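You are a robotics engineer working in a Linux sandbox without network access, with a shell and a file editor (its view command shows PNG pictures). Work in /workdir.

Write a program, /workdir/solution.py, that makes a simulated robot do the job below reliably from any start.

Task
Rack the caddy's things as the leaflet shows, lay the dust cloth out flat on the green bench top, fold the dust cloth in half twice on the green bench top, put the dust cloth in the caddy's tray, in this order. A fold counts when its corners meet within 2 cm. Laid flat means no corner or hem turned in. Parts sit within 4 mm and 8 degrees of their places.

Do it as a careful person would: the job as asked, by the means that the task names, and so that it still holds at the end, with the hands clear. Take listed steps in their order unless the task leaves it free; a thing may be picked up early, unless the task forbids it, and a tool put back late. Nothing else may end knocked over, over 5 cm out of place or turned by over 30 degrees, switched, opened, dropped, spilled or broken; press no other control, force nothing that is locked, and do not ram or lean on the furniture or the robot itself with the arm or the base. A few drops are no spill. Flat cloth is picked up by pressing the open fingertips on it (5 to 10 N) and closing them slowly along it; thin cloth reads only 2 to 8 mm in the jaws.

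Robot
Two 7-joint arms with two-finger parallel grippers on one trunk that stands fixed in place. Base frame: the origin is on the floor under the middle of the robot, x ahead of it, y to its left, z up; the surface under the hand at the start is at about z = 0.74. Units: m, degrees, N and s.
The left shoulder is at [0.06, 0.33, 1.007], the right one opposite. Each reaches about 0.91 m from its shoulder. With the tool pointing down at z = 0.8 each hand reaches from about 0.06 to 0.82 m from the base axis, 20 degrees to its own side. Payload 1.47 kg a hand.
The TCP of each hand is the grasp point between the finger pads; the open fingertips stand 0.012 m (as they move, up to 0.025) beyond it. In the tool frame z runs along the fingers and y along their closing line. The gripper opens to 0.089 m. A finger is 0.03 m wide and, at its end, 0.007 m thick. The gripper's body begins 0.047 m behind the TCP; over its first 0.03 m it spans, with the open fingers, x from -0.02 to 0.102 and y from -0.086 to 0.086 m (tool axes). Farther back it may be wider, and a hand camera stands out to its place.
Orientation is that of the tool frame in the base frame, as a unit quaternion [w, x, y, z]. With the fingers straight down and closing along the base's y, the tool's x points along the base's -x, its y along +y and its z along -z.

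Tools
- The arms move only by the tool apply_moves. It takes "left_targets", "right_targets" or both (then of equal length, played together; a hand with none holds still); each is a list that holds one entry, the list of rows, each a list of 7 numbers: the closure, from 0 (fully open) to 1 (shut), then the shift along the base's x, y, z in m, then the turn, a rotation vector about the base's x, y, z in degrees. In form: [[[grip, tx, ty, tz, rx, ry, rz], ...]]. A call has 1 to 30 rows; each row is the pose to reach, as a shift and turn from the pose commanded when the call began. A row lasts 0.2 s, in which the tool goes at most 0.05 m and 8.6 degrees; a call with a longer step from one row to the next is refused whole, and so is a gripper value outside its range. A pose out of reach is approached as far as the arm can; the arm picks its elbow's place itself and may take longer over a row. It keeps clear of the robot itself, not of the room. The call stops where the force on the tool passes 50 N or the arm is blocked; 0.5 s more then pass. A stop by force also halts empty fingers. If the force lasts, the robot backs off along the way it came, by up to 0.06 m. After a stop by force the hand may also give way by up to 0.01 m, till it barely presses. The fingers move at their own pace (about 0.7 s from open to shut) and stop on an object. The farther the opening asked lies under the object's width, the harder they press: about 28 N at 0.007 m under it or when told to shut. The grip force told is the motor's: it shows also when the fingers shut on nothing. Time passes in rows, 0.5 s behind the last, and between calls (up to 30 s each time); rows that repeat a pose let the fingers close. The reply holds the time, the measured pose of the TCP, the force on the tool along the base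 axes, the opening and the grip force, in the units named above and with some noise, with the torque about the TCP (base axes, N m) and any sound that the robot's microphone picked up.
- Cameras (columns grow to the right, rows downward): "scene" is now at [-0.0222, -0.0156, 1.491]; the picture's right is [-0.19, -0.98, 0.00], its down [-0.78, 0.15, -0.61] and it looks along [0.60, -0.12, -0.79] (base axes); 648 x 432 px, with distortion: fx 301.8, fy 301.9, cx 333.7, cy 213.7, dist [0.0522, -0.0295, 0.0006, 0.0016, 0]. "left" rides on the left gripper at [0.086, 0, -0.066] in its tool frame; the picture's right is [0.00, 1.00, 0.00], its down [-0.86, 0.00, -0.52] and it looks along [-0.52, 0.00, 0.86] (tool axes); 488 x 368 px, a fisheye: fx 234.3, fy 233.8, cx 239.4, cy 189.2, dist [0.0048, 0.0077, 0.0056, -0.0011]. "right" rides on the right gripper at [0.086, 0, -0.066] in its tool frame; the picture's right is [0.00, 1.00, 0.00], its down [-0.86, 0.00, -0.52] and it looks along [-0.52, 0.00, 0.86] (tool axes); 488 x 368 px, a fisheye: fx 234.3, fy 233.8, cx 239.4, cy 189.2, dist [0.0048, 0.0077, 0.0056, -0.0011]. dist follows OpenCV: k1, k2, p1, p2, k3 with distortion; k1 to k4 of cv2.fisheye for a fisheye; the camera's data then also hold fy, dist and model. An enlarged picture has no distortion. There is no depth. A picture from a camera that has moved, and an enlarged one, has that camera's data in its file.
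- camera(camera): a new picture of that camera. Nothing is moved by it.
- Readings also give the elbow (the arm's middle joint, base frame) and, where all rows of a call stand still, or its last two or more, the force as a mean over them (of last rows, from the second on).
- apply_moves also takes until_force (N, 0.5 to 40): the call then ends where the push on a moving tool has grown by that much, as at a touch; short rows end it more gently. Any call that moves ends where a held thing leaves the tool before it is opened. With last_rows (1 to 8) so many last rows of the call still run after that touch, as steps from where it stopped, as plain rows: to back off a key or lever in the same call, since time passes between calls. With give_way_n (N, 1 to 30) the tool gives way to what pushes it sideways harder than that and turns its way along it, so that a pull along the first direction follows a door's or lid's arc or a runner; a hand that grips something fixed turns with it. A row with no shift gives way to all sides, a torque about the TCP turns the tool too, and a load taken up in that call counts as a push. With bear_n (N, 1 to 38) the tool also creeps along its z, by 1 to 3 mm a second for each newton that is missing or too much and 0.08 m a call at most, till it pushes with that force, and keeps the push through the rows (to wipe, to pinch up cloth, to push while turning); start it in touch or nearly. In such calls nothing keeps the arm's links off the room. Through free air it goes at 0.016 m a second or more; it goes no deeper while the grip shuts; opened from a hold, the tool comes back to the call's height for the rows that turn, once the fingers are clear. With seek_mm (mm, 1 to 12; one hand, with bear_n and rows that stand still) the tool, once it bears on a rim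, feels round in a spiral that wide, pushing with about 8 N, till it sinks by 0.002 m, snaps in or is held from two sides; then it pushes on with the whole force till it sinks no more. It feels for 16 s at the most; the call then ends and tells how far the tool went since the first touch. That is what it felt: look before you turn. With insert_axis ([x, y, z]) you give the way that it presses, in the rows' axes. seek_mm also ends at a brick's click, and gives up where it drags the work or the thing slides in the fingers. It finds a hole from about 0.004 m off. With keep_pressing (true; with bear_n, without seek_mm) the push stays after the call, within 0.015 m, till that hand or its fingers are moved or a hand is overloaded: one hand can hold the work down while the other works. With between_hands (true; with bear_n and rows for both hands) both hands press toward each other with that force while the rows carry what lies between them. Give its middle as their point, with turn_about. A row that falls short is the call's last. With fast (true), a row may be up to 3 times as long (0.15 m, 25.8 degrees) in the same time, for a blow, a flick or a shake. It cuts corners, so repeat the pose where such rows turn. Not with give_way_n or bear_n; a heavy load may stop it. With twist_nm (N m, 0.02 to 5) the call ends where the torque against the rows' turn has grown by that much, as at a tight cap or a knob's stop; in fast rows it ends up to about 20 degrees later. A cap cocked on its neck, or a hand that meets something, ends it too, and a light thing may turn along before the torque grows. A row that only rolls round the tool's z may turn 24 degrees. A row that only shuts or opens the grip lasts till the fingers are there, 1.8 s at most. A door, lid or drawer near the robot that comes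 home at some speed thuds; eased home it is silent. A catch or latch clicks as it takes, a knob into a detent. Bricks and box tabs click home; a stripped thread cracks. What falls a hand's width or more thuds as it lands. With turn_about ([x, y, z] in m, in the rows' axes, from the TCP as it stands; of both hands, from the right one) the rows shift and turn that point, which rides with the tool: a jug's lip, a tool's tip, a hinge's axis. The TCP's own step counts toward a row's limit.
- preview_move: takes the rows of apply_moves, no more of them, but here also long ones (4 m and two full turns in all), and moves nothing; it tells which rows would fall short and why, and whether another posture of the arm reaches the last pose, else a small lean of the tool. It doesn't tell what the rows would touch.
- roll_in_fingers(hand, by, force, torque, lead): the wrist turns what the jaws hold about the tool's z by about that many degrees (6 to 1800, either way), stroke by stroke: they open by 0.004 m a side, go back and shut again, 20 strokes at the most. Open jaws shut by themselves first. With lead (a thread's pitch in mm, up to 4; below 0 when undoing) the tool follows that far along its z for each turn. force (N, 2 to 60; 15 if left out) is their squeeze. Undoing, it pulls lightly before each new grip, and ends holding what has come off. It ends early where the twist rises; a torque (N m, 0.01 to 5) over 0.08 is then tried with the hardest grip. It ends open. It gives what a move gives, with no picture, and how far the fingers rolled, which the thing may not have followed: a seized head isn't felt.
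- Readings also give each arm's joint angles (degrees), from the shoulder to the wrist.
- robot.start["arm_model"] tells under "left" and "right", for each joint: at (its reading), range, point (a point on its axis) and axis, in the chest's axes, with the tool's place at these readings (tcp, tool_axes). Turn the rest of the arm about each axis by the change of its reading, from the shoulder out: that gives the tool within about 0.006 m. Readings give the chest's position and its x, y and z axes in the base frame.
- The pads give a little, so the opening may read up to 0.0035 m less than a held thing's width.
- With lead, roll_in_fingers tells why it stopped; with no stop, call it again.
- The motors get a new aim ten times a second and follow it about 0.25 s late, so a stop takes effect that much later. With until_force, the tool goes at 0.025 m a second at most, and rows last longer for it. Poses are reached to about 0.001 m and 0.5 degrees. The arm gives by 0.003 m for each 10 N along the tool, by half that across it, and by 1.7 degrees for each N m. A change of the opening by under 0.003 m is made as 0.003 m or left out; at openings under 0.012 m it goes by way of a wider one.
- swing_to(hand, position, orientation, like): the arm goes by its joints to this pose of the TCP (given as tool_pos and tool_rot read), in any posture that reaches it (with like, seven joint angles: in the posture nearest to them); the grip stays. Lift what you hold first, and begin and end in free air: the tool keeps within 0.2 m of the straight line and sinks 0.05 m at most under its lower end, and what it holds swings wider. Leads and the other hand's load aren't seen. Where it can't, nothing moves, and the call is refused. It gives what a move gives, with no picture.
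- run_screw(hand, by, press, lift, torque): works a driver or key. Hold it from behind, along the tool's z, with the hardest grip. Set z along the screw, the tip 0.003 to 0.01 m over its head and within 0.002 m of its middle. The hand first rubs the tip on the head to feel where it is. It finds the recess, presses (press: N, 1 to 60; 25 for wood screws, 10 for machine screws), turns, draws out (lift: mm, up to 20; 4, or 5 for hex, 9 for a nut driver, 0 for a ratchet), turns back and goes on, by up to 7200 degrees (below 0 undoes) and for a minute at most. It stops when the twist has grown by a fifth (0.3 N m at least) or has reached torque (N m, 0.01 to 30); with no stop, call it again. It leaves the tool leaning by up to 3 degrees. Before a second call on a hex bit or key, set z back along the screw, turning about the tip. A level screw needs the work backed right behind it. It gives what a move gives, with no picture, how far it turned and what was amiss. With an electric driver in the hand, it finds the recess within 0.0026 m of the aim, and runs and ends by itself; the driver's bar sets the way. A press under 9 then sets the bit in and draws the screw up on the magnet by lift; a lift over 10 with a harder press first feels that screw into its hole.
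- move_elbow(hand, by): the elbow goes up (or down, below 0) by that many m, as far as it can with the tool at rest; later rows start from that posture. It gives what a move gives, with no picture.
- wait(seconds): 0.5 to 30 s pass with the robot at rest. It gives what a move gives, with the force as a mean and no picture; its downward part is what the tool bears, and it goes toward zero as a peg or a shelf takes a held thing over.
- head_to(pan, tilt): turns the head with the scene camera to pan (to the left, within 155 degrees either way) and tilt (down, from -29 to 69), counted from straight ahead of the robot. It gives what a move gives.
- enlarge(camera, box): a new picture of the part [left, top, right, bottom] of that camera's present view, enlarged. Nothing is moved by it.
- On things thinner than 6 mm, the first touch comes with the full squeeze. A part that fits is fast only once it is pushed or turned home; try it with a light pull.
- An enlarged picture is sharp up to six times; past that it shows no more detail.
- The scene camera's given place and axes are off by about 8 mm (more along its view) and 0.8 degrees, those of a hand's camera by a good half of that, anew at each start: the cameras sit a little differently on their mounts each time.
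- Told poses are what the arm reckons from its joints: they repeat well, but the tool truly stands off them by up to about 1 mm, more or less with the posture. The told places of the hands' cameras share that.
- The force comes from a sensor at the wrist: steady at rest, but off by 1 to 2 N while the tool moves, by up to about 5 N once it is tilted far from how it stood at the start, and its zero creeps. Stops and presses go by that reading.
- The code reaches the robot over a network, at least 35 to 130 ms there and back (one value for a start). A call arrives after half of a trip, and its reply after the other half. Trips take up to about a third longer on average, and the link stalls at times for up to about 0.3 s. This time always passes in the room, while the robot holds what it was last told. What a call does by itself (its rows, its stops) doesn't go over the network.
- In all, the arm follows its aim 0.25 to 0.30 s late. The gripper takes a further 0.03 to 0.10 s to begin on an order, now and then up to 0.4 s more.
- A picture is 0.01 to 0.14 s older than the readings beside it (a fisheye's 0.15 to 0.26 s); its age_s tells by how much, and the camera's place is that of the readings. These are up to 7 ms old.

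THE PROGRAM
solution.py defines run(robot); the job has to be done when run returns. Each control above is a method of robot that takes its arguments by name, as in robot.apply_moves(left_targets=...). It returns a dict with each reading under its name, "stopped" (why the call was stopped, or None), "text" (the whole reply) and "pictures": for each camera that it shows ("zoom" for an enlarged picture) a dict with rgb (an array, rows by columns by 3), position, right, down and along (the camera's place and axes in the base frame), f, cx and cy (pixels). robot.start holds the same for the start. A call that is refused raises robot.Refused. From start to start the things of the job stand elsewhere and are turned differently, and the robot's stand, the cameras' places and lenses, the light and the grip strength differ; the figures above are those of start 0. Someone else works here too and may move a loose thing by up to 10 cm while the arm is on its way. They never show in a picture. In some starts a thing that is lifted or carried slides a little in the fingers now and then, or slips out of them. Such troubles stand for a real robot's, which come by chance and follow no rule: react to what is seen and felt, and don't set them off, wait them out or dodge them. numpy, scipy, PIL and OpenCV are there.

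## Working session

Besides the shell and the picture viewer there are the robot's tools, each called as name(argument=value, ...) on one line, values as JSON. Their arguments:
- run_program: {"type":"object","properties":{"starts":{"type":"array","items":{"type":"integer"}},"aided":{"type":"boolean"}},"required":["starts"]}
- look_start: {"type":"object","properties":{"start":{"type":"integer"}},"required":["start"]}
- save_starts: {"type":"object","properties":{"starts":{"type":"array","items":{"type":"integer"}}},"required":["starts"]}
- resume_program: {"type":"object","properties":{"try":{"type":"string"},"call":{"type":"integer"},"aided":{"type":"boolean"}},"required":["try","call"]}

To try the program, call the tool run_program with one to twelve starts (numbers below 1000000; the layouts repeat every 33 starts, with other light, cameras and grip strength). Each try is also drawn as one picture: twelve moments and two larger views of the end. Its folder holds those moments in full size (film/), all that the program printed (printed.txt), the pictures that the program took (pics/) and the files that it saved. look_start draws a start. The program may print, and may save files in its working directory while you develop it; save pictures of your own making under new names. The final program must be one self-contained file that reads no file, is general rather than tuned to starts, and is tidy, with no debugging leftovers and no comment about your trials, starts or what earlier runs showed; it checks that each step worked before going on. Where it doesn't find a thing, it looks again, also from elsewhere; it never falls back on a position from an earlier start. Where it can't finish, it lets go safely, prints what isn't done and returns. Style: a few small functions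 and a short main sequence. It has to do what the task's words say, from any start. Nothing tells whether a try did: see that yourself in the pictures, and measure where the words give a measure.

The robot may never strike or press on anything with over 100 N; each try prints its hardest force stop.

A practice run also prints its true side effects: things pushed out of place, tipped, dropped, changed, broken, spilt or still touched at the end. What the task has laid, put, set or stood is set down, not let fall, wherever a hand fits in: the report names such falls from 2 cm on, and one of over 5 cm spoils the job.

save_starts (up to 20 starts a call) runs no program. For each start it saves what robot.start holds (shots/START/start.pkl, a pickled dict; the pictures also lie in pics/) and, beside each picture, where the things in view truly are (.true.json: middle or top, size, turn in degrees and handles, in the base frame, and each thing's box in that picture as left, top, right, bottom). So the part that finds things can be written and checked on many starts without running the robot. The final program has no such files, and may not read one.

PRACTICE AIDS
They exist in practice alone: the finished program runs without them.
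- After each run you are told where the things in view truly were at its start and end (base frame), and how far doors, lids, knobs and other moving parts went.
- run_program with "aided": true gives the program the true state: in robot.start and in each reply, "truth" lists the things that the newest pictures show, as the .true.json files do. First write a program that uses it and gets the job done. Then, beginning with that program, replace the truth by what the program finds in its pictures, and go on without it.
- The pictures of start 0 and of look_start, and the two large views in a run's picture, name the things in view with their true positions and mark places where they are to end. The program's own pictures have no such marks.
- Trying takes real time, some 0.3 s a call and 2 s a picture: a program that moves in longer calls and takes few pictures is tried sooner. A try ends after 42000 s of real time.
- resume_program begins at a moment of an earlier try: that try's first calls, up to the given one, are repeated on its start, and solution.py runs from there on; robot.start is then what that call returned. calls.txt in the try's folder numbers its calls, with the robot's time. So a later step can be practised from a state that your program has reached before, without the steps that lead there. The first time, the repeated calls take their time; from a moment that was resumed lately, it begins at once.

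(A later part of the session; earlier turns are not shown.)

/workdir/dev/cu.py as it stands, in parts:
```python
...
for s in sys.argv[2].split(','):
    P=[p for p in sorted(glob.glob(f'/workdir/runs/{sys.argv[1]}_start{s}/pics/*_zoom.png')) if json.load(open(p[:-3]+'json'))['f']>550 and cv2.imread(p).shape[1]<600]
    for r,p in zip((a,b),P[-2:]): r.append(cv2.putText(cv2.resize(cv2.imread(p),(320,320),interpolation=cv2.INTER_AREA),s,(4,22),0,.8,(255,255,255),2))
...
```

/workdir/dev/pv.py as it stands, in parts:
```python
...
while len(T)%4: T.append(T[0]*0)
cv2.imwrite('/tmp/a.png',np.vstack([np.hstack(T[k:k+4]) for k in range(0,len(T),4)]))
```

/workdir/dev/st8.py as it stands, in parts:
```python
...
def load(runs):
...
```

run_program(starts=[660,661,662,663,664,665,666,667,668,669,670,692], aided=false)

```text
start 660: the program ran to its end; ended at 539 s after 267 calls; force stops 0; side effects: none; picture: runs/054_start660/film.png
truly, at the start (base frame, m): blue tester pot middle [0.452, -0.427, 0.774], turned -7.0 degrees; green tester pot middle [0.47, -0.282, 0.774], turned -7.0 degrees; red tester pot middle [0.615, -0.301, 0.774], turned -7.0 degrees; roller sleeve middle [0.606, -0.373, 0.796], turned -97.0 degrees; roller sleeve middle [0.597, -0.445, 0.796], turned -97.0 degrees; yellow edging tape middle [0.538, -0.324, 0.758], turned -97.0 degrees; purple edging tape middle [0.528, -0.404, 0.758], turned -97.0 degrees; sanding sponge middle [0.461, -0.355, 0.783], turned 173.0 degrees; dust cloth middle [0.606, 0.198, 0.757], its own corners [[0.7, 0.322, 0.745], [0.493, 0.284, 0.745], [0.498, 0.08, 0.755], [0.723, 0.114, 0.745]], 43% lying open; green bench top top [0.721, -0.12, 0.74], turned -90.0 degrees; caddy's tray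 top [0.533, -0.364, 0.746], turned -97.0 degrees; paint caddy middle [0.59, -0.371, 0.775], turned -97.0 degrees; cloth tray middle [0.607, 0.196, 0.748], turned -81.0 degrees
truly, at the end (base frame, m): blue tester pot middle [0.688, -0.315, 0.774], turned 59.0 degrees; green tester pot middle [0.677, -0.386, 0.774], turned 132.0 degrees; red tester pot middle [0.668, -0.457, 0.774], turned 70.0 degrees; roller sleeve middle [0.721, -0.482, 0.816], turned -99.0 degrees; roller sleeve middle [0.746, -0.304, 0.816], turned -107.0 degrees; yellow edging tape middle [0.739, -0.358, 0.778], turned -129.0 degrees; purple edging tape middle [0.739, -0.357, 0.802], turned -109.0 degrees; sanding sponge middle [0.729, -0.424, 0.783], turned -98.0 degrees; dust cloth middle [0.532, -0.353, 0.755], its own corners [[0.459, -0.274, 0.747], [0.459, -0.284, 0.749], [0.458, -0.28, 0.75], [0.46, -0.273, 0.751]], 25% lying open; green bench top top [0.721, -0.12, 0.74], turned -90.0 degrees; caddy's tray top [0.533, -0.365, 0.746], turned -98.0 degrees

start 661: the program ran to its end; ended at 461 s after 230 calls; force stops 0; side effects: none; picture: runs/054_start661/film.png
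truly, at the start (base frame, m): blue tester pot middle [0.573, -0.278, 0.774], turned -121.0 degrees; green tester pot middle [0.699, -0.352, 0.774], turned -121.0 degrees; red tester pot middle [0.625, -0.478, 0.774], turned -121.0 degrees; roller sleeve middle [0.562, -0.441, 0.796], turned 149.0 degrees; roller sleeve middle [0.499, -0.403, 0.796], turned 149.0 degrees; yellow edging tape middle [0.634, -0.398, 0.758], turned 149.0 degrees; purple edging tape middle [0.565, -0.357, 0.758], turned 149.0 degrees; sanding sponge middle [0.636, -0.315, 0.783], turned 59.0 degrees; dust cloth middle [0.593, 0.341, 0.757], its own corners [[0.716, 0.437, 0.745], [0.506, 0.453, 0.745], [0.458, 0.255, 0.755], [0.684, 0.23, 0.745]], 42% lying open; green bench top top [0.721, 0.03, 0.74], turned -90.0 degrees; caddy's tray top [0.599, -0.378, 0.746], turned 149.0 degrees; cloth tray middle [0.593, 0.339, 0.748], turned -96.0 degrees
truly, at the end (base frame, m): blue tester pot middle [0.586, -0.539, 0.774], turned -31.0 degrees; green tester pot middle [0.524, -0.503, 0.774], turned -41.0 degrees; red tester pot middle [0.461, -0.467, 0.774], turned -77.0 degrees; roller sleeve middle [0.418, -0.506, 0.816], turned 148.0 degrees; roller sleeve middle [0.573, -0.599, 0.816], turned 149.0 degrees; yellow edging tape middle [0.525, -0.572, 0.778], turned 123.0 degrees; purple edging tape middle [0.526, -0.572, 0.802], turned 141.0 degrees; sanding sponge middle [0.469, -0.538, 0.783], turned -31.0 degrees; dust cloth middle [0.602, -0.367, 0.756], its own corners [[0.568, -0.267, 0.747], [0.564, -0.277, 0.749], [0.563, -0.275, 0.751], [0.569, -0.271, 0.752]], 23% lying open; green bench top top [0.721, 0.03, 0.74], turned -90.0 degrees; caddy's tray top [0.599, -0.378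, 0.746], turned 149.0 degrees

start 662: the program ran to its end; ended at 523 s after 274 calls; force stops 0; side effects: none; picture: runs/054_start662/film.png
truly, at the start (base frame, m): blue tester pot middle [0.77, -0.356, 0.774], turned 174.0 degrees; green tester pot middle [0.755, -0.501, 0.774], turned 174.0 degrees; red tester pot middle [0.61, -0.487, 0.774], turned 174.0 degrees; roller sleeve middle [0.617, -0.414, 0.796], turned 84.0 degrees; roller sleeve middle [0.625, -0.342, 0.796], turned 84.0 degrees; yellow edging tape middle [0.686, -0.461, 0.758], turned 84.0 degrees; purple edging tape middle [0.694, -0.382, 0.758], turned 84.0 degrees; sanding sponge middle [0.763, -0.429, 0.783], turned -6.0 degrees; dust cloth middle [0.575, 0.127, 0.757], its own corners [[0.709, 0.208, 0.745], [0.502, 0.249, 0.745], [0.431, 0.059, 0.755], [0.652, 0.006, 0.745]], 43% lying open; green bench top top [0.721, -0.12, 0.74], turned -90.0 degrees; caddy's tray top [0.69, -0.421, 0.746], turned 84.0 degrees; cloth tray middle [0.575, 0.125, 0.748], turned -103.0 degrees
truly, at the end (base frame, m): blue tester pot middle [0.536, -0.483, 0.774], turned -94.0 degrees; green tester pot middle [0.543, -0.412, 0.774], turned -100.0 degrees; red tester pot middle [0.547, -0.34, 0.774], turned -96.0 degrees; roller sleeve middle [0.494, -0.316, 0.816], turned 90.0 degrees; roller sleeve middle [0.479, -0.496, 0.816], turned 85.0 degrees; yellow edging tape middle [0.483, -0.442, 0.778], turned 55.0 degrees; purple edging tape middle [0.483, -0.442, 0.802], turned 73.0 degrees; sanding sponge middle [0.49, -0.377, 0.783], turned 85.0 degrees; dust cloth middle [0.706, -0.423, 0.752], its own corners [[0.788, -0.348, 0.747], [0.775, -0.346, 0.749],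 [0.778, -0.341, 0.751], [0.782, -0.349, 0.755]], 26% lying open; green bench top top [0.721, -0.12, 0.74], turned -90.0 degrees; caddy's tray top [0.688, -0.424, 0.746], turned 85.0 degrees

start 663: the program ran to its end; ended at 523 s after 272 calls; force stops 0; side effects: none; picture: runs/054_start663/film.png
truly, at the start (base frame, m): blue tester pot middle [0.771, -0.338, 0.774], turned 156.0 degrees; green tester pot middle [0.711, -0.471, 0.774], turned 156.0 degrees; red tester pot middle [0.578, -0.412, 0.774], turned 156.0 degrees; roller sleeve middle [0.608, -0.345, 0.796], turned 66.0 degrees; roller sleeve middle [0.637, -0.279, 0.796], turned 66.0 degrees; yellow edging tape middle [0.658, -0.412, 0.758], turned 66.0 degrees; purple edging tape middle [0.691, -0.338, 0.758], turned 66.0 degrees; sanding sponge middle [0.741, -0.404, 0.783], turned -24.0 degrees; dust cloth middle [0.586, 0.356, 0.757], its own corners [[0.717, 0.442, 0.745], [0.509, 0.475, 0.745], [0.445, 0.281, 0.755], [0.668, 0.238, 0.745]], 43% lying open; green bench top top [0.721, 0.08, 0.74], turned -90.0 degrees; caddy's tray top [0.674, -0.375, 0.746], turned 66.0 degrees; cloth tray middle [0.586, 0.354, 0.748], turned -100.0 degrees
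truly, at the end (base frame, m): blue tester pot middle [0.51, -0.386, 0.774], turned 70.0 degrees; green tester pot middle [0.539, -0.32, 0.774], turned 79.0 degrees; red tester pot middle [0.568, -0.254, 0.774], turned 124.0 degrees; roller sleeve middle [0.452, -0.379, 0.816], turned 69.0 degrees; roller sleeve middle [0.524, -0.214, 0.816], turned 70.0 degrees; yellow edging tape middle [0.473, -0.329, 0.778], turned 114.0 degrees; purple edging tape middle [0.473, -0.329, 0.802], turned 86.0 degrees; sanding sponge middle [0.5, -0.27, 0.783], turned 66.0 degrees; dust cloth middle [0.687, -0.384, 0.753], its own corners [[0.786, -0.336, 0.747], [0.775, -0.332, 0.749], [0.777, -0.329, 0.75], [0.779, -0.339, 0.753]], 26% lying open; green bench top top [0.721, 0.08, 0.74], turned -90.0 degrees; caddy's tray top [0.673, -0.378, 0.746], turned 66.0 degrees

start 664: the program ran to its end; ended at 540 s after 274 calls; force stops 0; side effects: none; picture: runs/054_start664/film.png
truly, at the start (base frame, m): blue tester pot middle [0.593, -0.114, 0.774], turned -105.0 degrees; green tester pot middle [0.734, -0.152, 0.774], turned -105.0 degrees; red tester pot middle [0.695, -0.293, 0.774], turned -105.0 degrees; roller sleeve middle [0.625, -0.274, 0.796], turned 165.0 degrees; roller sleeve middle [0.554, -0.255, 0.796], turned 165.0 degrees; yellow edging tape middle [0.683, -0.214, 0.758], turned 165.0 degrees; purple edging tape middle [0.605, -0.193, 0.758], turned 165.0 degrees; sanding sponge middle [0.663, -0.133, 0.783], turned 75.0 degrees; dust cloth middle [0.607, 0.275, 0.757], its own corners [[0.651, 0.425, 0.745], [0.471, 0.315, 0.745], [0.547, 0.126, 0.755], [0.746, 0.238, 0.745]], 43% lying open; green bench top top [0.721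, -0.02, 0.74], turned -90.0 degrees; caddy's tray top [0.644, -0.204, 0.746], turned 165.0 degrees; paint caddy middle [0.629, -0.259, 0.775], turned 165.0 degrees; cloth tray middle [0.608, 0.273, 0.748], turned -60.0 degrees
truly, at the end (base frame, m): blue tester pot middle [0.674, -0.371, 0.774], turned -22.0 degrees; green tester pot middle [0.606, -0.351, 0.774], turned 46.0 degrees; red tester pot middle [0.537, -0.331, 0.774], turned -66.0 degrees; roller sleeve middle [0.504, -0.379, 0.816], turned 163.0 degrees; roller sleeve middle [0.675, -0.429, 0.816], turned 159.0 degrees; yellow edging tape middle [0.623, -0.416, 0.778], turned 135.0 degrees; purple edging tape middle [0.623, -0.415, 0.802], turned 156.0 degrees; sanding sponge middle [0.562, -0.398, 0.783], turned -16.0 degrees; dust cloth middle [0.644, -0.198, 0.753], its own corners [[0.585, -0.107, 0.747], [0.582, -0.118, 0.749], [0.584, -0.112, 0.749], [0.589, -0.11, 0.753]], 25% lying open; green bench top top [0.721, -0.02, 0.74], turned -90.0 degrees; caddy's tray top [0.646, -0.209, 0.746], turned 164.0 degrees

start 665: the program ran to its end; ended at 507 s after 254 calls; force stops 0; side effects: none; picture: runs/054_start665/film.png
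truly, at the start (base frame, m): blue tester pot middle [0.785, -0.399, 0.774], turned 158.0 degrees; green tester pot middle [0.731, -0.534, 0.774], turned 158.0 degrees; red tester pot middle [0.595, -0.481, 0.774], turned 158.0 degrees; roller sleeve middle [0.622, -0.413, 0.796], turned 68.0 degrees; roller sleeve middle [0.649, -0.345, 0.796], turned 68.0 degrees; yellow edging tape middle [0.675, -0.477, 0.758], turned 68.0 degrees; purple edging tape middle [0.705, -0.402, 0.758], turned 68.0 degrees; sanding sponge middle [0.758, -0.467, 0.783], turned -22.0 degrees; dust cloth middle [0.604, 0.392, 0.757], its own corners [[0.714, 0.502, 0.745], [0.504, 0.492, 0.745], [0.481, 0.29, 0.755], [0.708, 0.293, 0.745]], 42% lying open; green bench top top [0.671, 0.03, 0.74], turned -90.0 degrees; leaflet middle [0.799, 0.004, 0.873], turned -86.0 degrees; cloth tray middle [0.604, 0.389, 0.748], turned -88.0 degrees
truly, at the end (base frame, m): blue tester pot middle [0.522, -0.452, 0.774], turned 70.0 degrees; green tester pot middle [0.549, -0.385, 0.774], turned 78.0 degrees; red tester pot middle [0.576, -0.318, 0.774], turned 94.0 degrees; roller sleeve middle [0.464, -0.448, 0.816], turned 69.0 degrees; roller sleeve middle [0.531, -0.281, 0.816], turned 69.0 degrees; yellow edging tape middle [0.483, -0.398, 0.778], turned 110.0 degrees; purple edging tape middle [0.483, -0.396, 0.802], turned 89.0 degrees; sanding sponge middle [0.508, -0.337, 0.783], turned 69.0 degrees; dust cloth middle [0.694, -0.438, 0.753], its own corners [[0.799, -0.393, 0.747], [0.788, -0.391, 0.749], [0.787, -0.39, 0.75], [0.793, -0.394, 0.751]], 26% lying open; green bench top top [0.671, 0.03, 0.74], turned -90.0 degrees; caddy's tray top [0.686, -0.438, 0.746], turned 69.0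 degrees

start 666: the program ran to its end; ended at 502 s after 251 calls; force stops 0; side effects: none; picture: runs/054_start666/film.png
truly, at the start (base frame, m): blue tester pot middle [0.44, -0.435, 0.774], turned -36.0 degrees; green tester pot middle [0.525, -0.317, 0.774], turned -36.0 degrees; red tester pot middle [0.644, -0.402, 0.774], turned -36.0 degrees; roller sleeve middle [0.601, -0.461, 0.796], turned -126.0 degrees; roller sleeve middle [0.559, -0.52, 0.796], turned -126.0 degrees; yellow edging tape middle [0.565, -0.386, 0.758], turned -126.0 degrees; purple edging tape middle [0.518, -0.451, 0.758], turned -126.0 degrees; sanding sponge middle [0.483, -0.376, 0.783], turned 144.0 degrees; dust cloth middle [0.55, 0.362, 0.757], its own corners [[0.678, 0.452, 0.745], [0.469, 0.479, 0.745], [0.412, 0.283, 0.755], [0.636, 0.247, 0.745]], 43% lying open; green bench top top [0.671, -0.02, 0.74], turned -90.0 degrees; caddy's tray top [0.542, -0.419, 0.746], turned -126.0 degrees; paint caddy middle [0.588, -0.452, 0.775], turned -126.0 degrees; cloth tray middle [0.55, 0.36, 0.748], turned -98.0 degrees; leaflet middle [0.83, -0.012, 0.873], turned -91.0 degrees
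truly, at the end (base frame, m): blue tester pot middle [0.699, -0.454, 0.774], turned 52.0 degrees; green tester pot middle [0.657, -0.511, 0.774], turned 42.0 degrees; red tester pot middle [0.613, -0.569, 0.774], turned 3.0 degrees; roller sleeve middle [0.648, -0.617, 0.816], turned -128.0 degrees; roller sleeve middle [0.756, -0.473, 0.816], turned -128.0 degrees; yellow edging tape middle [0.723, -0.516, 0.778], turned -153.0 degrees; purple edging tape middle [0.723, -0.516, 0.802], turned -133.0 degrees; sanding sponge middle [0.684, -0.571, 0.783], turned 53.0 degrees; dust cloth middle [0.545, -0.42, 0.755], its own corners [[0.52, -0.313, 0.747], [0.518, -0.322, 0.749], [0.518, -0.32, 0.75], [0.535, -0.316, 0.753]], 25% lying open; green bench top top [0.671, -0.02, 0.74], turned -90.0 degrees; caddy's tray top [0.54, -0.422, 0.746], turned -127.0 degrees

start 667: the program ran to its end; ended at 279 s after 132 calls; force stops 0; side effects: none; picture: runs/054_start667/film.png
truly, at the start (base frame, m): blue tester pot middle [0.424, -0.289, 0.774], turned -80.0 degrees; green tester pot middle [0.568, -0.265, 0.774], turned -80.0 degrees; red tester pot middle [0.592, -0.409, 0.774], turned -80.0 degrees; roller sleeve middle [0.52, -0.421, 0.796], turned -170.0 degrees; roller sleeve middle [0.448, -0.433, 0.796], turned -170.0 degrees; yellow edging tape middle [0.547, -0.342, 0.758], turned -170.0 degrees; purple edging tape middle [0.468, -0.355, 0.758], turned -170.0 degrees; sanding sponge middle [0.496, -0.277, 0.783], turned 100.0 degrees; dust cloth middle [0.6, 0.289, 0.757], its own corners [[0.718, 0.391, 0.745], [0.507, 0.397, 0.745], [0.469, 0.197, 0.755], [0.697, 0.183, 0.745]], 42% lying open; green bench top top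 [0.671, -0.02, 0.74], turned -90.0 degrees; caddy's tray top [0.508, -0.349, 0.746], turned -170.0 degrees; paint caddy middle [0.517, -0.405, 0.775], turned -170.0 degrees
truly, at the end (base frame, m): blue tester pot middle [0.424, -0.289, 0.774], turned -80.0 degrees; green tester pot middle [0.575, -0.261, 0.774], turned -78.0 degrees; red tester pot middle [0.592, -0.409, 0.774], turned -80.0 degrees; roller sleeve middle [0.435, -0.453, 0.782], turned -50.0 degrees; roller sleeve middle [0.466, -0.531, 0.792], turned 129.0 degrees; yellow edging tape middle [0.578, -0.544, 0.778], turned 160.0 degrees; purple edging tape middle [0.578, -0.544, 0.802], turned -176.0 degrees; sanding sponge middle [0.513, -0.555, 0.784], turned 9.0 degrees; dust cloth middle [0.6, 0.289, 0.757], its own corners [[0.718, 0.391, 0.745], [0.507, 0.397, 0.745], [0.469, 0.197, 0.755], [0.697, 0.183, 0.745]], 42% lying open; green bench top top [0.671, -0.02, 0.74], turned -90.0 degrees; caddy's tray top [0.508, -0.349, 0.746], turned -170.0 degrees
Stopped, because the sleeve was not found. Not done: rack the things, lay the cloth flat, fold it twice, put it in the tray, slide the caddy back.

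start 668: the program ran to its end; ended at 512 s after 255 calls; force stops 0; side effects: none; picture: runs/054_start668/film.png
truly, at the start (base frame, m): blue tester pot middle [0.546, -0.116, 0.774], turned -100.0 degrees; green tester pot middle [0.69, -0.14, 0.774], turned -100.0 degrees; red tester pot middle [0.665, -0.284, 0.774], turned -100.0 degrees; roller sleeve middle [0.593, -0.272, 0.796], turned 170.0 degrees; roller sleeve middle [0.521, -0.259, 0.796], turned 170.0 degrees; yellow edging tape middle [0.645, -0.207, 0.758], turned 170.0 degrees; purple edging tape middle [0.566, -0.193, 0.758], turned 170.0 degrees; sanding sponge middle [0.618, -0.128, 0.783], turned 80.0 degrees; dust cloth middle [0.656, 0.343, 0.757], its own corners [[0.741, 0.474, 0.745], [0.537, 0.421, 0.745], [0.556, 0.218, 0.755], [0.778, 0.268, 0.745]], 42% lying open; green bench top top [0.771, -0.02, 0.74], turned -90.0 degrees; caddy's tray top [0.606, -0.2, 0.746], turned 170.0 degrees; paint caddy middle [0.596, -0.256, 0.775], turned 170.0 degrees; cloth tray middle [0.656, 0.341, 0.748], turned -77.0 degrees
truly, at the end (base frame, m): blue tester pot middle [0.651, -0.364, 0.774], turned -11.0 degrees; green tester pot middle [0.582, -0.351, 0.774], turned -16.0 degrees; red tester pot middle [0.511, -0.339, 0.774], turned -53.0 degrees; roller sleeve middle [0.483, -0.39, 0.816], turned 173.0 degrees; roller sleeve middle [0.659, -0.422, 0.816], turned 170.0 degrees; yellow edging tape middle [0.605, -0.413, 0.778], turned 140.0 degrees; purple edging tape middle [0.605, -0.413, 0.802], turned 166.0 degrees; sanding sponge middle [0.543, -0.402, 0.783], turned -10.0 degrees; dust cloth middle [0.607, -0.199, 0.751], its own corners [[0.538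, -0.109, 0.747], [0.536, -0.119, 0.749], [0.536, -0.105, 0.748], [0.54, -0.11, 0.751]], 27% lying open; green bench top top [0.771, -0.02, 0.74], turned -90.0 degrees; caddy's tray top [0.607, -0.205, 0.746], turned 170.0 degrees

start 669: the program ran to its end; ended at 522 s after 272 calls; force stops 0; side effects: none; picture: runs/054_start669/film.png
truly, at the start (base frame, m): blue tester pot middle [0.617, -0.566, 0.774], turned 76.0 degrees; green tester pot middle [0.475, -0.532, 0.774], turned 76.0 degrees; red tester pot middle [0.51, -0.39, 0.774], turned 76.0 degrees; roller sleeve middle [0.581, -0.407, 0.796], turned -14.0 degrees; roller sleeve middle [0.652, -0.424, 0.796], turned -14.0 degrees; yellow edging tape middle [0.525, -0.469, 0.758], turned -14.0 degrees; purple edging tape middle [0.603, -0.488, 0.758], turned -14.0 degrees; sanding sponge middle [0.546, -0.549, 0.783], turned -104.0 degrees; dust cloth middle [0.708, 0.27, 0.757], its own corners [[0.775, 0.411, 0.745], [0.58, 0.331, 0.745], [0.626, 0.133, 0.755], [0.84, 0.212, 0.745]], 43% lying open; green bench top top [0.721, -0.07, 0.74], turned -90.0 degrees; caddy's tray top [0.564, -0.478, 0.746], turned -14.0 degrees; paint caddy middle [0.577, -0.423, 0.775], turned -14.0 degrees
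truly, at the end (base frame, m): blue tester pot middle [0.53, -0.32, 0.774], turned -14.0 degrees; green tester pot middle [0.602, -0.338, 0.774], turned -8.0 degrees; red tester pot middle [0.672, -0.355, 0.774], turned 53.0 degrees; roller sleeve middle [0.527, -0.261, 0.816], turned -13.0 degrees; roller sleeve middle [0.702, -0.304, 0.816], turned 10.0 degrees; yellow edging tape middle [0.58, -0.274, 0.778], turned 33.0 degrees; purple edging tape middle [0.58, -0.274, 0.802], turned 7.0 degrees; sanding sponge middle [0.643, -0.29, 0.783], turned -14.0 degrees; dust cloth middle [0.57, -0.468, 0.754], its own corners [[0.495, -0.387, 0.747], [0.496, -0.396, 0.749], [0.504, -0.378, 0.747], [0.508, -0.381, 0.753]], 26% lying open; green bench top top [0.721, -0.07, 0.74], turned -90.0 degrees; caddy's tray top [0.566, -0.479, 0.746], turned -14.0 degrees

start 670: the program ran to its end; ended at 496 s after 248 calls; force stops 0; side effects: none; picture: runs/054_start670/film.png
truly, at the start (base frame, m): blue tester pot middle [0.452, -0.516, 0.774], turned -1.0 degrees; green tester pot middle [0.454, -0.37, 0.774], turned -1.0 degrees; red tester pot middle [0.6, -0.372, 0.774], turned -1.0 degrees; roller sleeve middle [0.599, -0.445, 0.796], turned -91.0 degrees; roller sleeve middle [0.598, -0.518, 0.796], turned -91.0 degrees; yellow edging tape middle [0.527, -0.404, 0.758], turned -91.0 degrees; purple edging tape middle [0.526, -0.484, 0.758], turned -91.0 degrees; sanding sponge middle [0.453, -0.443, 0.783], turned 179.0 degrees; dust cloth middle [0.587, 0.28, 0.757], its own corners [[0.711, 0.376, 0.745], [0.501, 0.393, 0.745], [0.452, 0.195, 0.755], [0.678, 0.169, 0.745]], 42% lying open; green bench top top [0.721, -0.02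, 0.74], turned -90.0 degrees; caddy's tray top [0.526, -0.444, 0.746], turned -91.0 degrees; cloth tray middle [0.587, 0.278, 0.748], turned -96.0 degrees; paint caddy middle [0.583, -0.445, 0.775], turned -91.0 degrees; leaflet middle [0.862, -0.042, 0.873], turned -93.0 degrees
truly, at the end (base frame, m): blue tester pot middle [0.675, -0.379, 0.774], turned -80.0 degrees; green tester pot middle [0.673, -0.452, 0.774], turned -80.0 degrees; red tester pot middle [0.67, -0.524, 0.774], turned -25.0 degrees; roller sleeve middle [0.731, -0.363, 0.816], turned -89.0 degrees; roller sleeve middle [0.726, -0.543, 0.816], turned -94.0 degrees; yellow edging tape middle [0.73, -0.418, 0.778], turned -44.0 degrees; purple edging tape middle [0.73, -0.417, 0.802], turned -73.0 degrees; sanding sponge middle [0.728, -0.484, 0.783], turned 88.0 degrees; dust cloth middle [0.521, -0.432, 0.755], its own corners [[0.438, -0.364, 0.747], [0.441, -0.37, 0.752], [0.443, -0.368, 0.752], [0.456, -0.362, 0.755]], 22% lying open; green bench top top [0.721, -0.02, 0.74], turned -90.0 degrees; caddy's tray top [0.526, -0.447, 0.746], turned -92.0 degrees

start 692: the program ran to its end; ended at 528 s after 267 calls; force stops 0; side effects: none; picture: runs/054_start692/film.png
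truly, at the start (base frame, m): blue tester pot middle [0.469, -0.366, 0.774], turned -74.0 degrees; green tester pot middle [0.61, -0.325, 0.774], turned -74.0 degrees; red tester pot middle [0.651, -0.465, 0.774], turned -74.0 degrees; roller sleeve middle [0.58, -0.485, 0.796], turned -164.0 degrees; roller sleeve middle [0.51, -0.506, 0.796], turned -164.0 degrees; yellow edging tape middle [0.599, -0.404, 0.758], turned -164.0 degrees; purple edging tape middle [0.521, -0.427, 0.758], turned -164.0 degrees; sanding sponge middle [0.54, -0.345, 0.783], turned 106.0 degrees; dust cloth middle [0.523, 0.187, 0.757], its own corners [[0.638, 0.293, 0.745], [0.427, 0.291, 0.745], [0.396, 0.09, 0.755], [0.624, 0.084, 0.745]], 43% lying open; green bench top top [0.671, -0.12, 0.74], turned -90.0 degrees; caddy's tray top [0.56, -0.415, 0.746], turned -164.0 degrees; cloth tray middle [0.523, 0.185, 0.748], turned -91.0 degrees; paint caddy middle [0.576, -0.47, 0.775], turned -164.0 degrees; leaflet middle [0.827, -0.034, 0.873], turned -96.0 degrees
truly, at the end (base frame, m): blue tester pot middle [0.671, -0.538, 0.774], turned 19.0 degrees; green tester pot middle [0.603, -0.558, 0.774], turned 9.0 degrees; red tester pot middle [0.535, -0.579, 0.774], turned -24.0 degrees; roller sleeve middle [0.533, -0.638, 0.816], turned -160.0 degrees; roller sleeve middle [0.704, -0.585, 0.816], turned -162.0 degrees; yellow edging tape middle [0.652, -0.602, 0.778], turned 167.0 degrees; purple edging tape middle [0.652, -0.602, 0.802], turned -171.0 degrees; sanding sponge middle [0.591, -0.621, 0.783], turned 16.0 degrees; dust cloth middle [0.569, -0.415, 0.755], its own corners [[0.603, -0.311, 0.747], [0.599, -0.317, 0.749], [0.611, -0.316, 0.747], [0.623, -0.326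, 0.75]], 24% lying open; green bench top top [0.671, -0.12, 0.74], turned -90.0 degrees; caddy's tray top [0.56, -0.417, 0.746], turned -163.0 degrees
```

View /workdir/runs/054_start667/film.png

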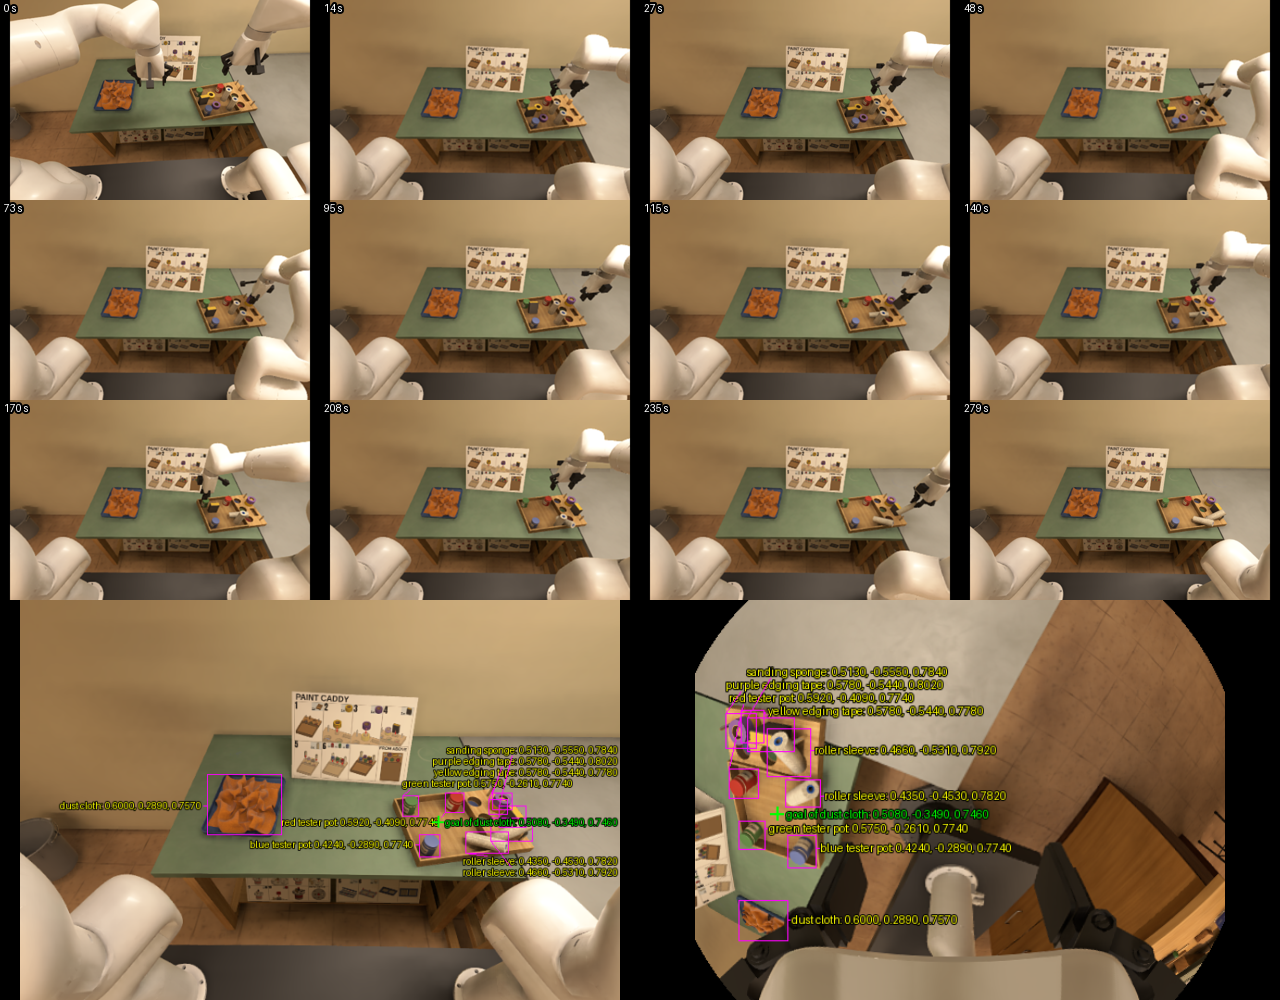

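```bash
cd /workdir; sed -n 55,135p runs/054_start667/calls.txt | awk '{printf "%s:%s:%s ", $1,$2,substr($4,1,3); if (NF>4) {for(i=5;i<=NF;i++) printf "%s ",$i}}'; echo; ls runs/054_start667/pics | grep png | tr '\n' ' '; cat runs/054_start667/printed.txt
```

```text
55:102.2:app 56:102.3:cam 57:103.8:app 58:105.5:app 59:107.0:app 60:114.6:app 61:114.7:cam 62:115.9:app 63:118.3:app 64:125.4:app 65:132.0:app 66:135.1:app 67:136.1:app 68:137.3:app 69:140.3:app 70:140.4:cam 71:146.9:app 72:147.9:app 73:147.9:cam 74:154.5:app 75:157.7:app 76:157.8:cam 77:164.2:app 78:165.7:app 79:165.7:cam 80:169.8:app 81:169.9:cam 82:171.4:app 83:173.1:app 84:174.7:app 85:181.7:app 86:181.8:cam 87:182.8:app 88:185.8:app 89:187.1:app 90:188.1:app 91:189.3:app 92:193.9:app 93:195.3:app 94:195.4:cam 95:201.0:app 96:202.0:app 97:202.1:cam 98:207.7:app 99:210.9:app 100:211.0:cam 101:216.6:app 102:218.0:app 103:218.1:cam 104:222.6:app 105:222.7:cam 106:223.9:app 107:225.7:app 108:227.5:app 109:233.6:app 110:233.7:cam 111:234.7:app 112:238.0:app 113:240.2:app 114:241.2:app 115:242.3:app 116:245.5:app 117:245.6:cam 118:251.2:app 119:252.2:app 120:252.3:cam 121:258.0:app 122:261.2:app 123:261.3:cam 124:267.2:app 125:268.6:app 126:268.7:cam 127:272.7:app 128:273.7:app 129:274.6:app 130:275.6:app 131:276.5:swi 132:279.0:swi 
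000_left.png 000_right.png 000_scene.png 005_scene.png 009_right.png 011_right.png 014_right.png 016_right.png 017_scene.png 019_right.png 026_right.png 034_right.png 037_right.png 043_right.png 051_right.png 054_right.png 061_right.png 066_right.png 069_right.png 075_right.png 087_right.png 091_right.png 095_right.png 098_right.png 101_right.png 107_right.png 116_right.png 119_right.png 123_right.png 126_right.png 129_right.png 134_right.png 142_right.png 146_right.png 149_right.png 153_right.png Stopped, because the sleeve was not found. Not done: rack the things, lay the cloth flat, fold it twice, put it in the tray, slide the caddy back.
```

```bash
cd /workdir; cat > dev/mo.py <<'E'
"""mo.py DIR n1,n2,.. [cols] [camera]: montage of pictures"""
import sys,cv2,numpy as np,glob
d=sys.argv[1]; cols=int(sys.argv[3]) if len(sys.argv)>3 else 4
T=[]
for n in sys.argv[2].split(','):
    p=sorted(glob.glob(f'/workdir/runs/{d}/pics/{int(n):03d}_*.png'))[0]
    im=cv2.resize(cv2.imread(p),(488,368))[:330,30:458].copy(); cv2.putText(im,n,(4,20),0,.7,(255,255,255),2); T.append(im)
while len(T)%cols: T.append(T[0]*0)
cv2.imwrite('/tmp/a.png',np.vstack([np.hstack(T[k:k+cols]) for k in range(0,len(T),cols)]))
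E
dev/py mo.py 054_start667 54,61,66,69,75,87,101,116,119,129,134,142; sed -n 38,55p runs/054_start667/calls.txt | awk '{printf "%s:%s:%s ", $1,$2,substr($4,1,3)}'
```

```text
38:73.5:app 39:74.5:app 40:75.7:app 41:77.9:app 42:78.0:cam 43:82.5:app 44:82.6:cam 45:84.1:app 46:85.8:app 47:87.4:app 48:90.0:app 49:94.0:app 50:94.1:cam 51:95.2:app 52:96.2:app 53:97.8:app 54:97.8:cam 55:102.2:app 
```

View /tmp/a.png

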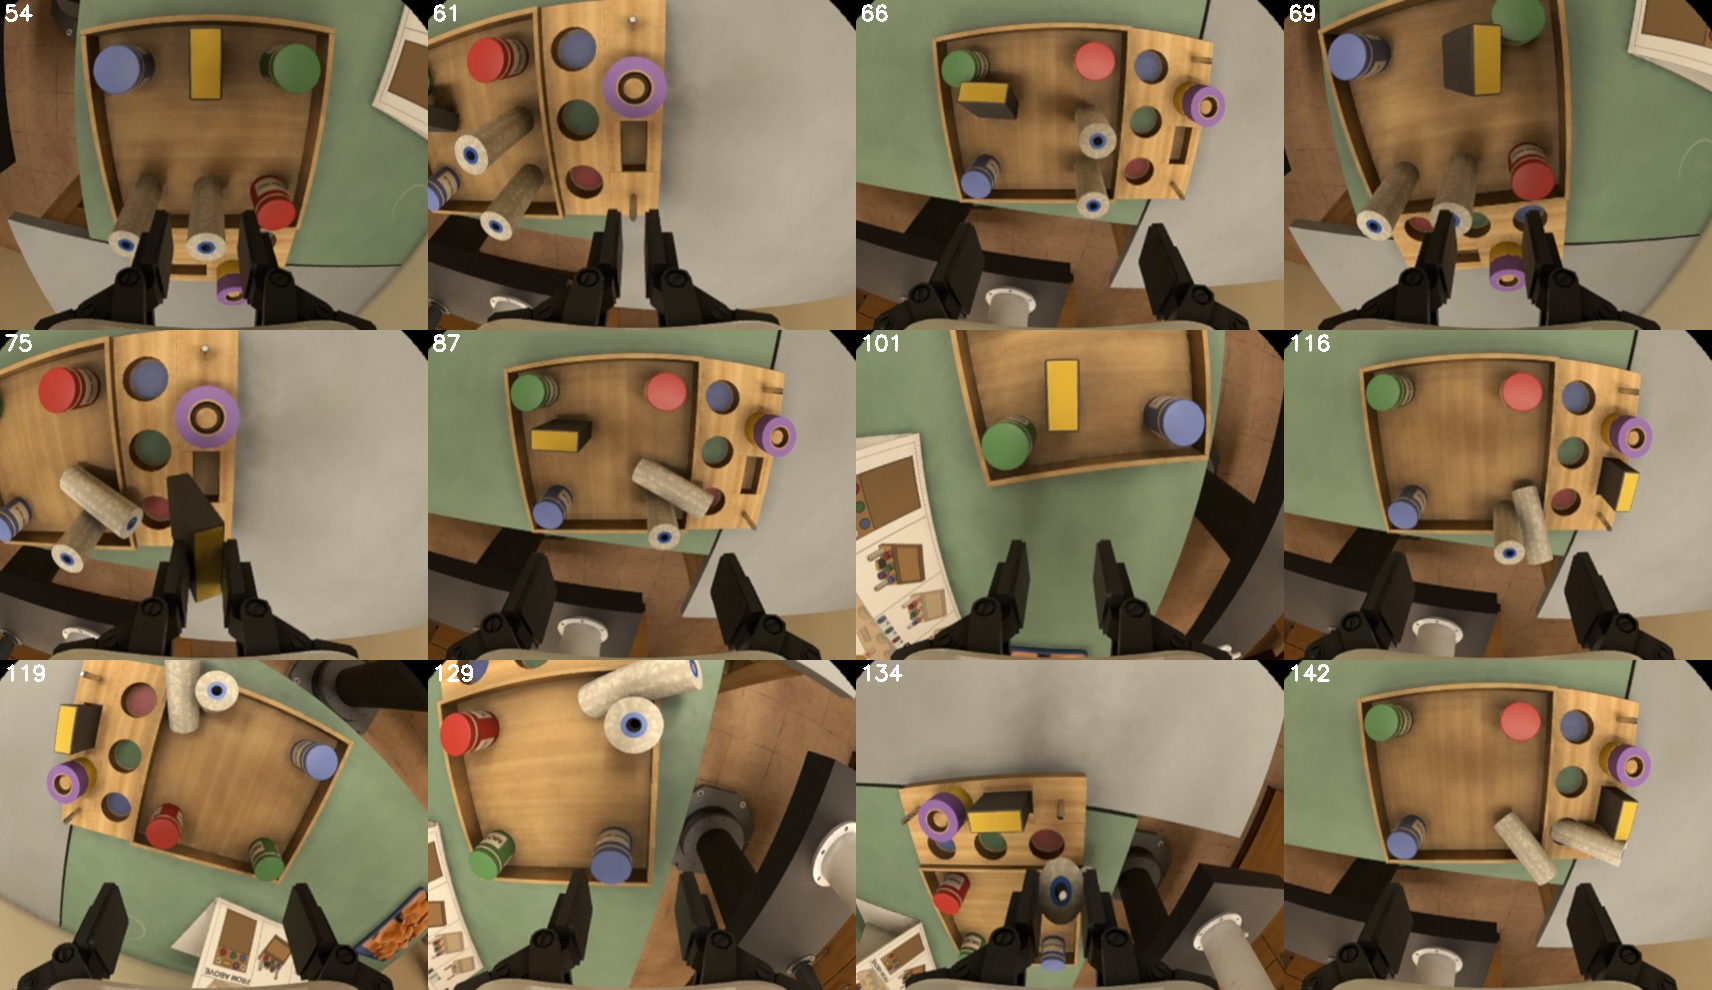

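```bash
cd /workdir; dev/py mo.py 054_start667 75,107,134,43 4; for f in 069 075 107; do python3 -c "
import json;j=json.load(open('runs/054_start667/pics/${f}_right.json'));print([round(x,3) for x in j['position']],[round(x,2) for x in j['right']])"; done; cat dev/debug.py | head -120
```

```text
[0.548, -0.304, 0.981] [1.0, 0.03, 0.0]
[0.596, -0.542, 0.981] [0.16, -0.99, -0.0]
[0.428, -0.57, 0.945] [-0.16, 0.99, 0.0]


import os,sys
np.set_printoptions(suppress=True,precision=4,linewidth=200)
START=int('0'+''.join(c for c in os.getcwd().split('start')[-1].split('_')[0] if c.isdigit()))
X0=[0]; SCORES=[]
def note(*a): print(*[round(float(x),4) if isinstance(x,(float,np.floating)) else x for x in a])
def _log(s,tag='',hands=('right',)):
    r=s.readings; print(f"{tag} t={r['t']}",*[f"{h[0]}:{np.round(s.pose(h)[:3],4).tolist()} {np.round(s.pose(h)[3:6]).tolist()} F{r[h+'_contact_force']} T{r[h+'_torque']} w{r[h+'_gripper_width']} g{r[h+'_grip_force']}" for h in hands],r.get('sound',''))
def _true(s,n): return [t for t in s.readings.get('truth',[]) if t['name']==n]
def _items(s): return [t for t in s.readings.get('truth',[]) if any(w in t['name'] for w in('pot','tape','sleeve','sponge')) and 'goal' not in t['name']]
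def _audit(s,sv):
    print('survey t',s.readings['t'],'racked',len(sv.racked),'loose',len(sv.loose),sv.frame)
    T=_true(s,"caddy's tray")
    if T:
        f=np.r_[T[0]['top'][:2],T[0]['yaw']]; print('  cerr',((sv.frame-f)[:2]*1000).round(1),round(wrap(sv.frame[2]-f[2]),1),'items',' '.join(f"{t['name'][:2]}{tuple(int(round(x)) for x in turned(t['centre'][:2]-f[:2],-f[2])*1000)}".replace(' ','')+(f"T{t['tilt']}z{round((t['centre'][2]-.746)*1000)}" if t['tilt']>3 else "") for t in sorted(_items(s),key=lambda t:t['name'])))
        for th,sp in sv.loose.items():
            c=[t for t in _items(s) if all(w in t['name'] for w in th.name.split())]
            e=min([distance(t['centre'][:2],sp[:2]) for t in c],default=9)
            if e>0.006: print('NOTE WRONG',th.name,round(e,4))
def _corners(s,tag):
    T=_true(s,'dust cloth')
    if T:
        C=np.array(T[0]['own_corners']); x0=X0[0]
        print(' ',tag,'true',((C-[x0,0,.74])*1000).round().astype(int).tolist(),'top',T[0]['top_z'],'open',T[0]['lies_open'],'spread',round(1000*max(distance(a[:2],b[:2]) for a in C for b in C)))
def _seen(s,o):
    print('seen t',s.readings['t'],'c',((o.centre-[X0[0],0])*1000).round(),'size',(o.size*1000).round(),'yaw',round(o.yaw,1),'area',round(o.area/CLOTH**2,3),'dent',round(o.dent()*1000)); _corners(s,'')
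def _tray(s,tag):
    T=_true(s,'dust cloth'); K=_true(s,"caddy's tray")
    if T and K:
        C=np.array(T[0]['own_corners']); L=np.c_[turned(C[:,:2]-K[0]['top'][:2],-K[0]['yaw']),C[:,2]-.746]
        print(tag,'t',s.readings['t'],'true',(L*1000).round().astype(int).tolist(),'top',T[0]['top_z'],'open',T[0]['lies_open'],'spread',round(1000*max(distance(a,b) for a in C for b in C)))
def after(name,owner=None):
    def deco(hook):
        old=getattr(owner,name) if owner else globals()[name]
        def wrapped(*a,**k):
            try: r=old(*a,**k)
            except Failed as e:
                if not hasattr(e,'told'): e.told=1; print('FAILED in',name,e)
                raise
            hook(r,*a,**k); return r
        setattr(owner,name,wrapped) if owner else globals().__setitem__(name,wrapped)
    return deco
RIG=[0]
@after('__init__',Rig)
def _(r,s,robot):
    RIG[0]=s
    if '/runs/' in os.getcwd(): sys.stdout=open('log.txt','w',buffering=1)
    note('VARIANT',globals().get('VARIANT',0)); T=_true(s,'green bench top'); X0[0]=T[0]['top'][0]-.32 if T else 0
@after('call',Rig)
def _(r,s,tool,**k):
    if r.get('stopped') and 'as much as' not in r['stopped']: print('STOPPED',r['stopped'][:120])
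@after('move',Rig)
def _(r,s,paths,*a,**k):
    if not k.get('until_force') and not k.get('bear_n'):
        for h,p in paths.items():
            p=Pose(*np.atleast_2d(p)[-1]); q=s.pose(h); e=distance(p[:3],q[:3]); t=np.degrees((p.rotation*q.rotation.inv()).magnitude())
            if e>0.008 or t>2: print('SHORT',h,sys._getframe(2).f_code.co_name,np.round(p,3),round(e,3),round(t),s.readings[h+'_joint angles'])
@after('__init__',Survey)
def _(r,sv,*a): _audit(RIG[0],sv)
@after('calibrate')
def _(r,s,g): note('mount',s.mounts['right']*1000)
@after('take')
def _(r,s,thing,sv): _log(s,f'take {thing.name} {r}')
@after('insert')
def _(r,s,thing,seat): _log(s,'insert ok' if r else 'PUT BACK' if s.holds('right',thing.width) else 'LOST')
@after('rack_things')
def _(r,s,sv,e): note('RACKED',s.readings['t'])
@after('clear_zone')
def _(r,s,sv,e): note('zone',*r[0],'true',X0[0])
@after('nearest_obstacle')
def _(r,v,z): note('nudged' if r[0]<=z.edge+CLOTH+.017 else 'foot',r-[X0[0],0])
@after('pinch')
def _(r,s,holds,gap): _log(s,'pinched',holds)
@after('hang_and_lay')
def _(r,s,z): note('taut')
@after('see_cloth')
def _(r,s,z): _seen(s,r)
@after('spread_cloth')
def _(r,s,z): note('FLAT')
@after('see_corner')
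def _(r,s,strip,side,turn): print('corner',side,turn,((r[0]-[X0[0],0])*1000).round(1).tolist())
@after('see_strip')
def _(r,s,strip): note('strip',np.r_[r[:2]-[X0[0],0],r[2]],'guess',np.r_[strip[:2]-[X0[0],0],strip[2]],'corners [0 0]'); _corners(s,'peek')
@after('grip_hem')
def _(r,s,hand,hold): _log(s,'hem',[hand])
@after('see_packet')
def _(r,s,z): _seen(s,r)
@after('fold_twice')
def _(r,s,z,o): note('FOLD2')
@after('draw_to_edge')
def _(r,s,z): note('PUSHED')
@after('stow_packet')
def _(r,s,z,sv): _tray(s,'INTRAY')
@after('set_down')
def _(r,s): note('NOTE set down')
_run=run
def run(robot):
    _run(robot); s=RIG[0]; s.view('scene'); _tray(s,'HOME')
def peek(s,xy,r,z=0.76):
    if not hasattr(s,'head'): s.head=s.view('scene')
    X=np.r_[xy,z]; u,v=s.head.pixels(X); k=302*r/distance(X,s.head.position)
    s.call('enlarge',camera='scene',box=[int(max(0,u-1.5*k)),int(max(0,v-k)),int(min(648,u+1.5*k)),int(min(432,v+k))]); _corners(s,'peek')

def closeup(s,xy,r):
    u,v=s.view('right').pixels(np.r_[xy,.745]); u=np.clip(u,r,488-r); v=np.clip(v,r,368-r)
    with suppress(Failed): s.call('enlarge',camera='right',box=[int(u-r),int(v-r),int(u+r),int(v+r)])
@after('fold_twice')
def _(r,s,z,o): closeup(s,r.centre,70)
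@after('stow_packet')
def _(r,s,z,sv): closeup(s,r.frame[:2],80)
```

View /tmp/a.png

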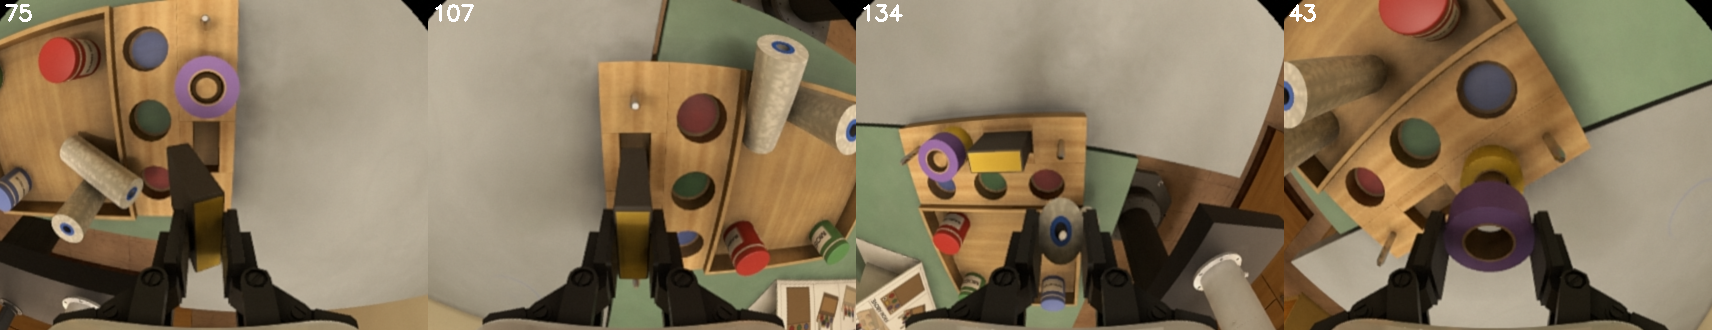

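```bash
cd /workdir; cat > dev/zz.py <<'E'
"""zz.py RUN starts idx,idx: crops round the cloth in the zoom pictures counted from the end"""
import sys,cv2,numpy as np,glob
R=[]
for s in sys.argv[2].split(','):
    Z=sorted(glob.glob(f'/workdir/runs/{sys.argv[1]}_start{s}/pics/*_zoom.png')); T=[]
    for i in sys.argv[3].split(','):
        im=cv2.imread(Z[-int(i)]); f=im.astype(float)+1
        m=((f[...,2]/f[...,1]>1.5)&(f[...,2]/f[...,0]>3.3)&(f[...,2]>110)).astype(np.uint8)
        m=cv2.morphologyEx(m,cv2.MORPH_OPEN,np.ones((9,9))); n,l,st,c=cv2.connectedComponentsWithStats(m); k=1+st[1:,4].argmax() if n>1 else 0
        x,y,w,h=st[k,:4]; r=int(max(w,h)*0.6); p=cv2.getRectSubPix(im,(2*r,2*r),(float(x+w/2),float(y+h/2)))
        p=cv2.resize(p,(400,400),interpolation=cv2.INTER_CUBIC); cv2.putText(p,f'{s} {Z[-int(i)][-12:-9]}',(4,20),0,.7,(255,255,255),2); T.append(p)
    R.append(np.vstack(T))
cv2.imwrite('/tmp/a.png',np.hstack(R))
E
dev/py zz.py 054 692,670,666,669 4,2,1; ls runs/054_start692/pics | grep png | tail -22 | tr '\n' ' '
```

```text
163_right.png 171_right.png 172_scene.png 175_right.png 185_right.png 187_zoom.png 189_zoom.png 190_scene.png 192_zoom.png 216_zoom.png 228_zoom.png 243_left.png 246_left.png 249_left.png 267_zoom.png 269_right.png 271_zoom.png 278_zoom.png 286_right.png 294_zoom.png 296_right.png 306_right.png 
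```

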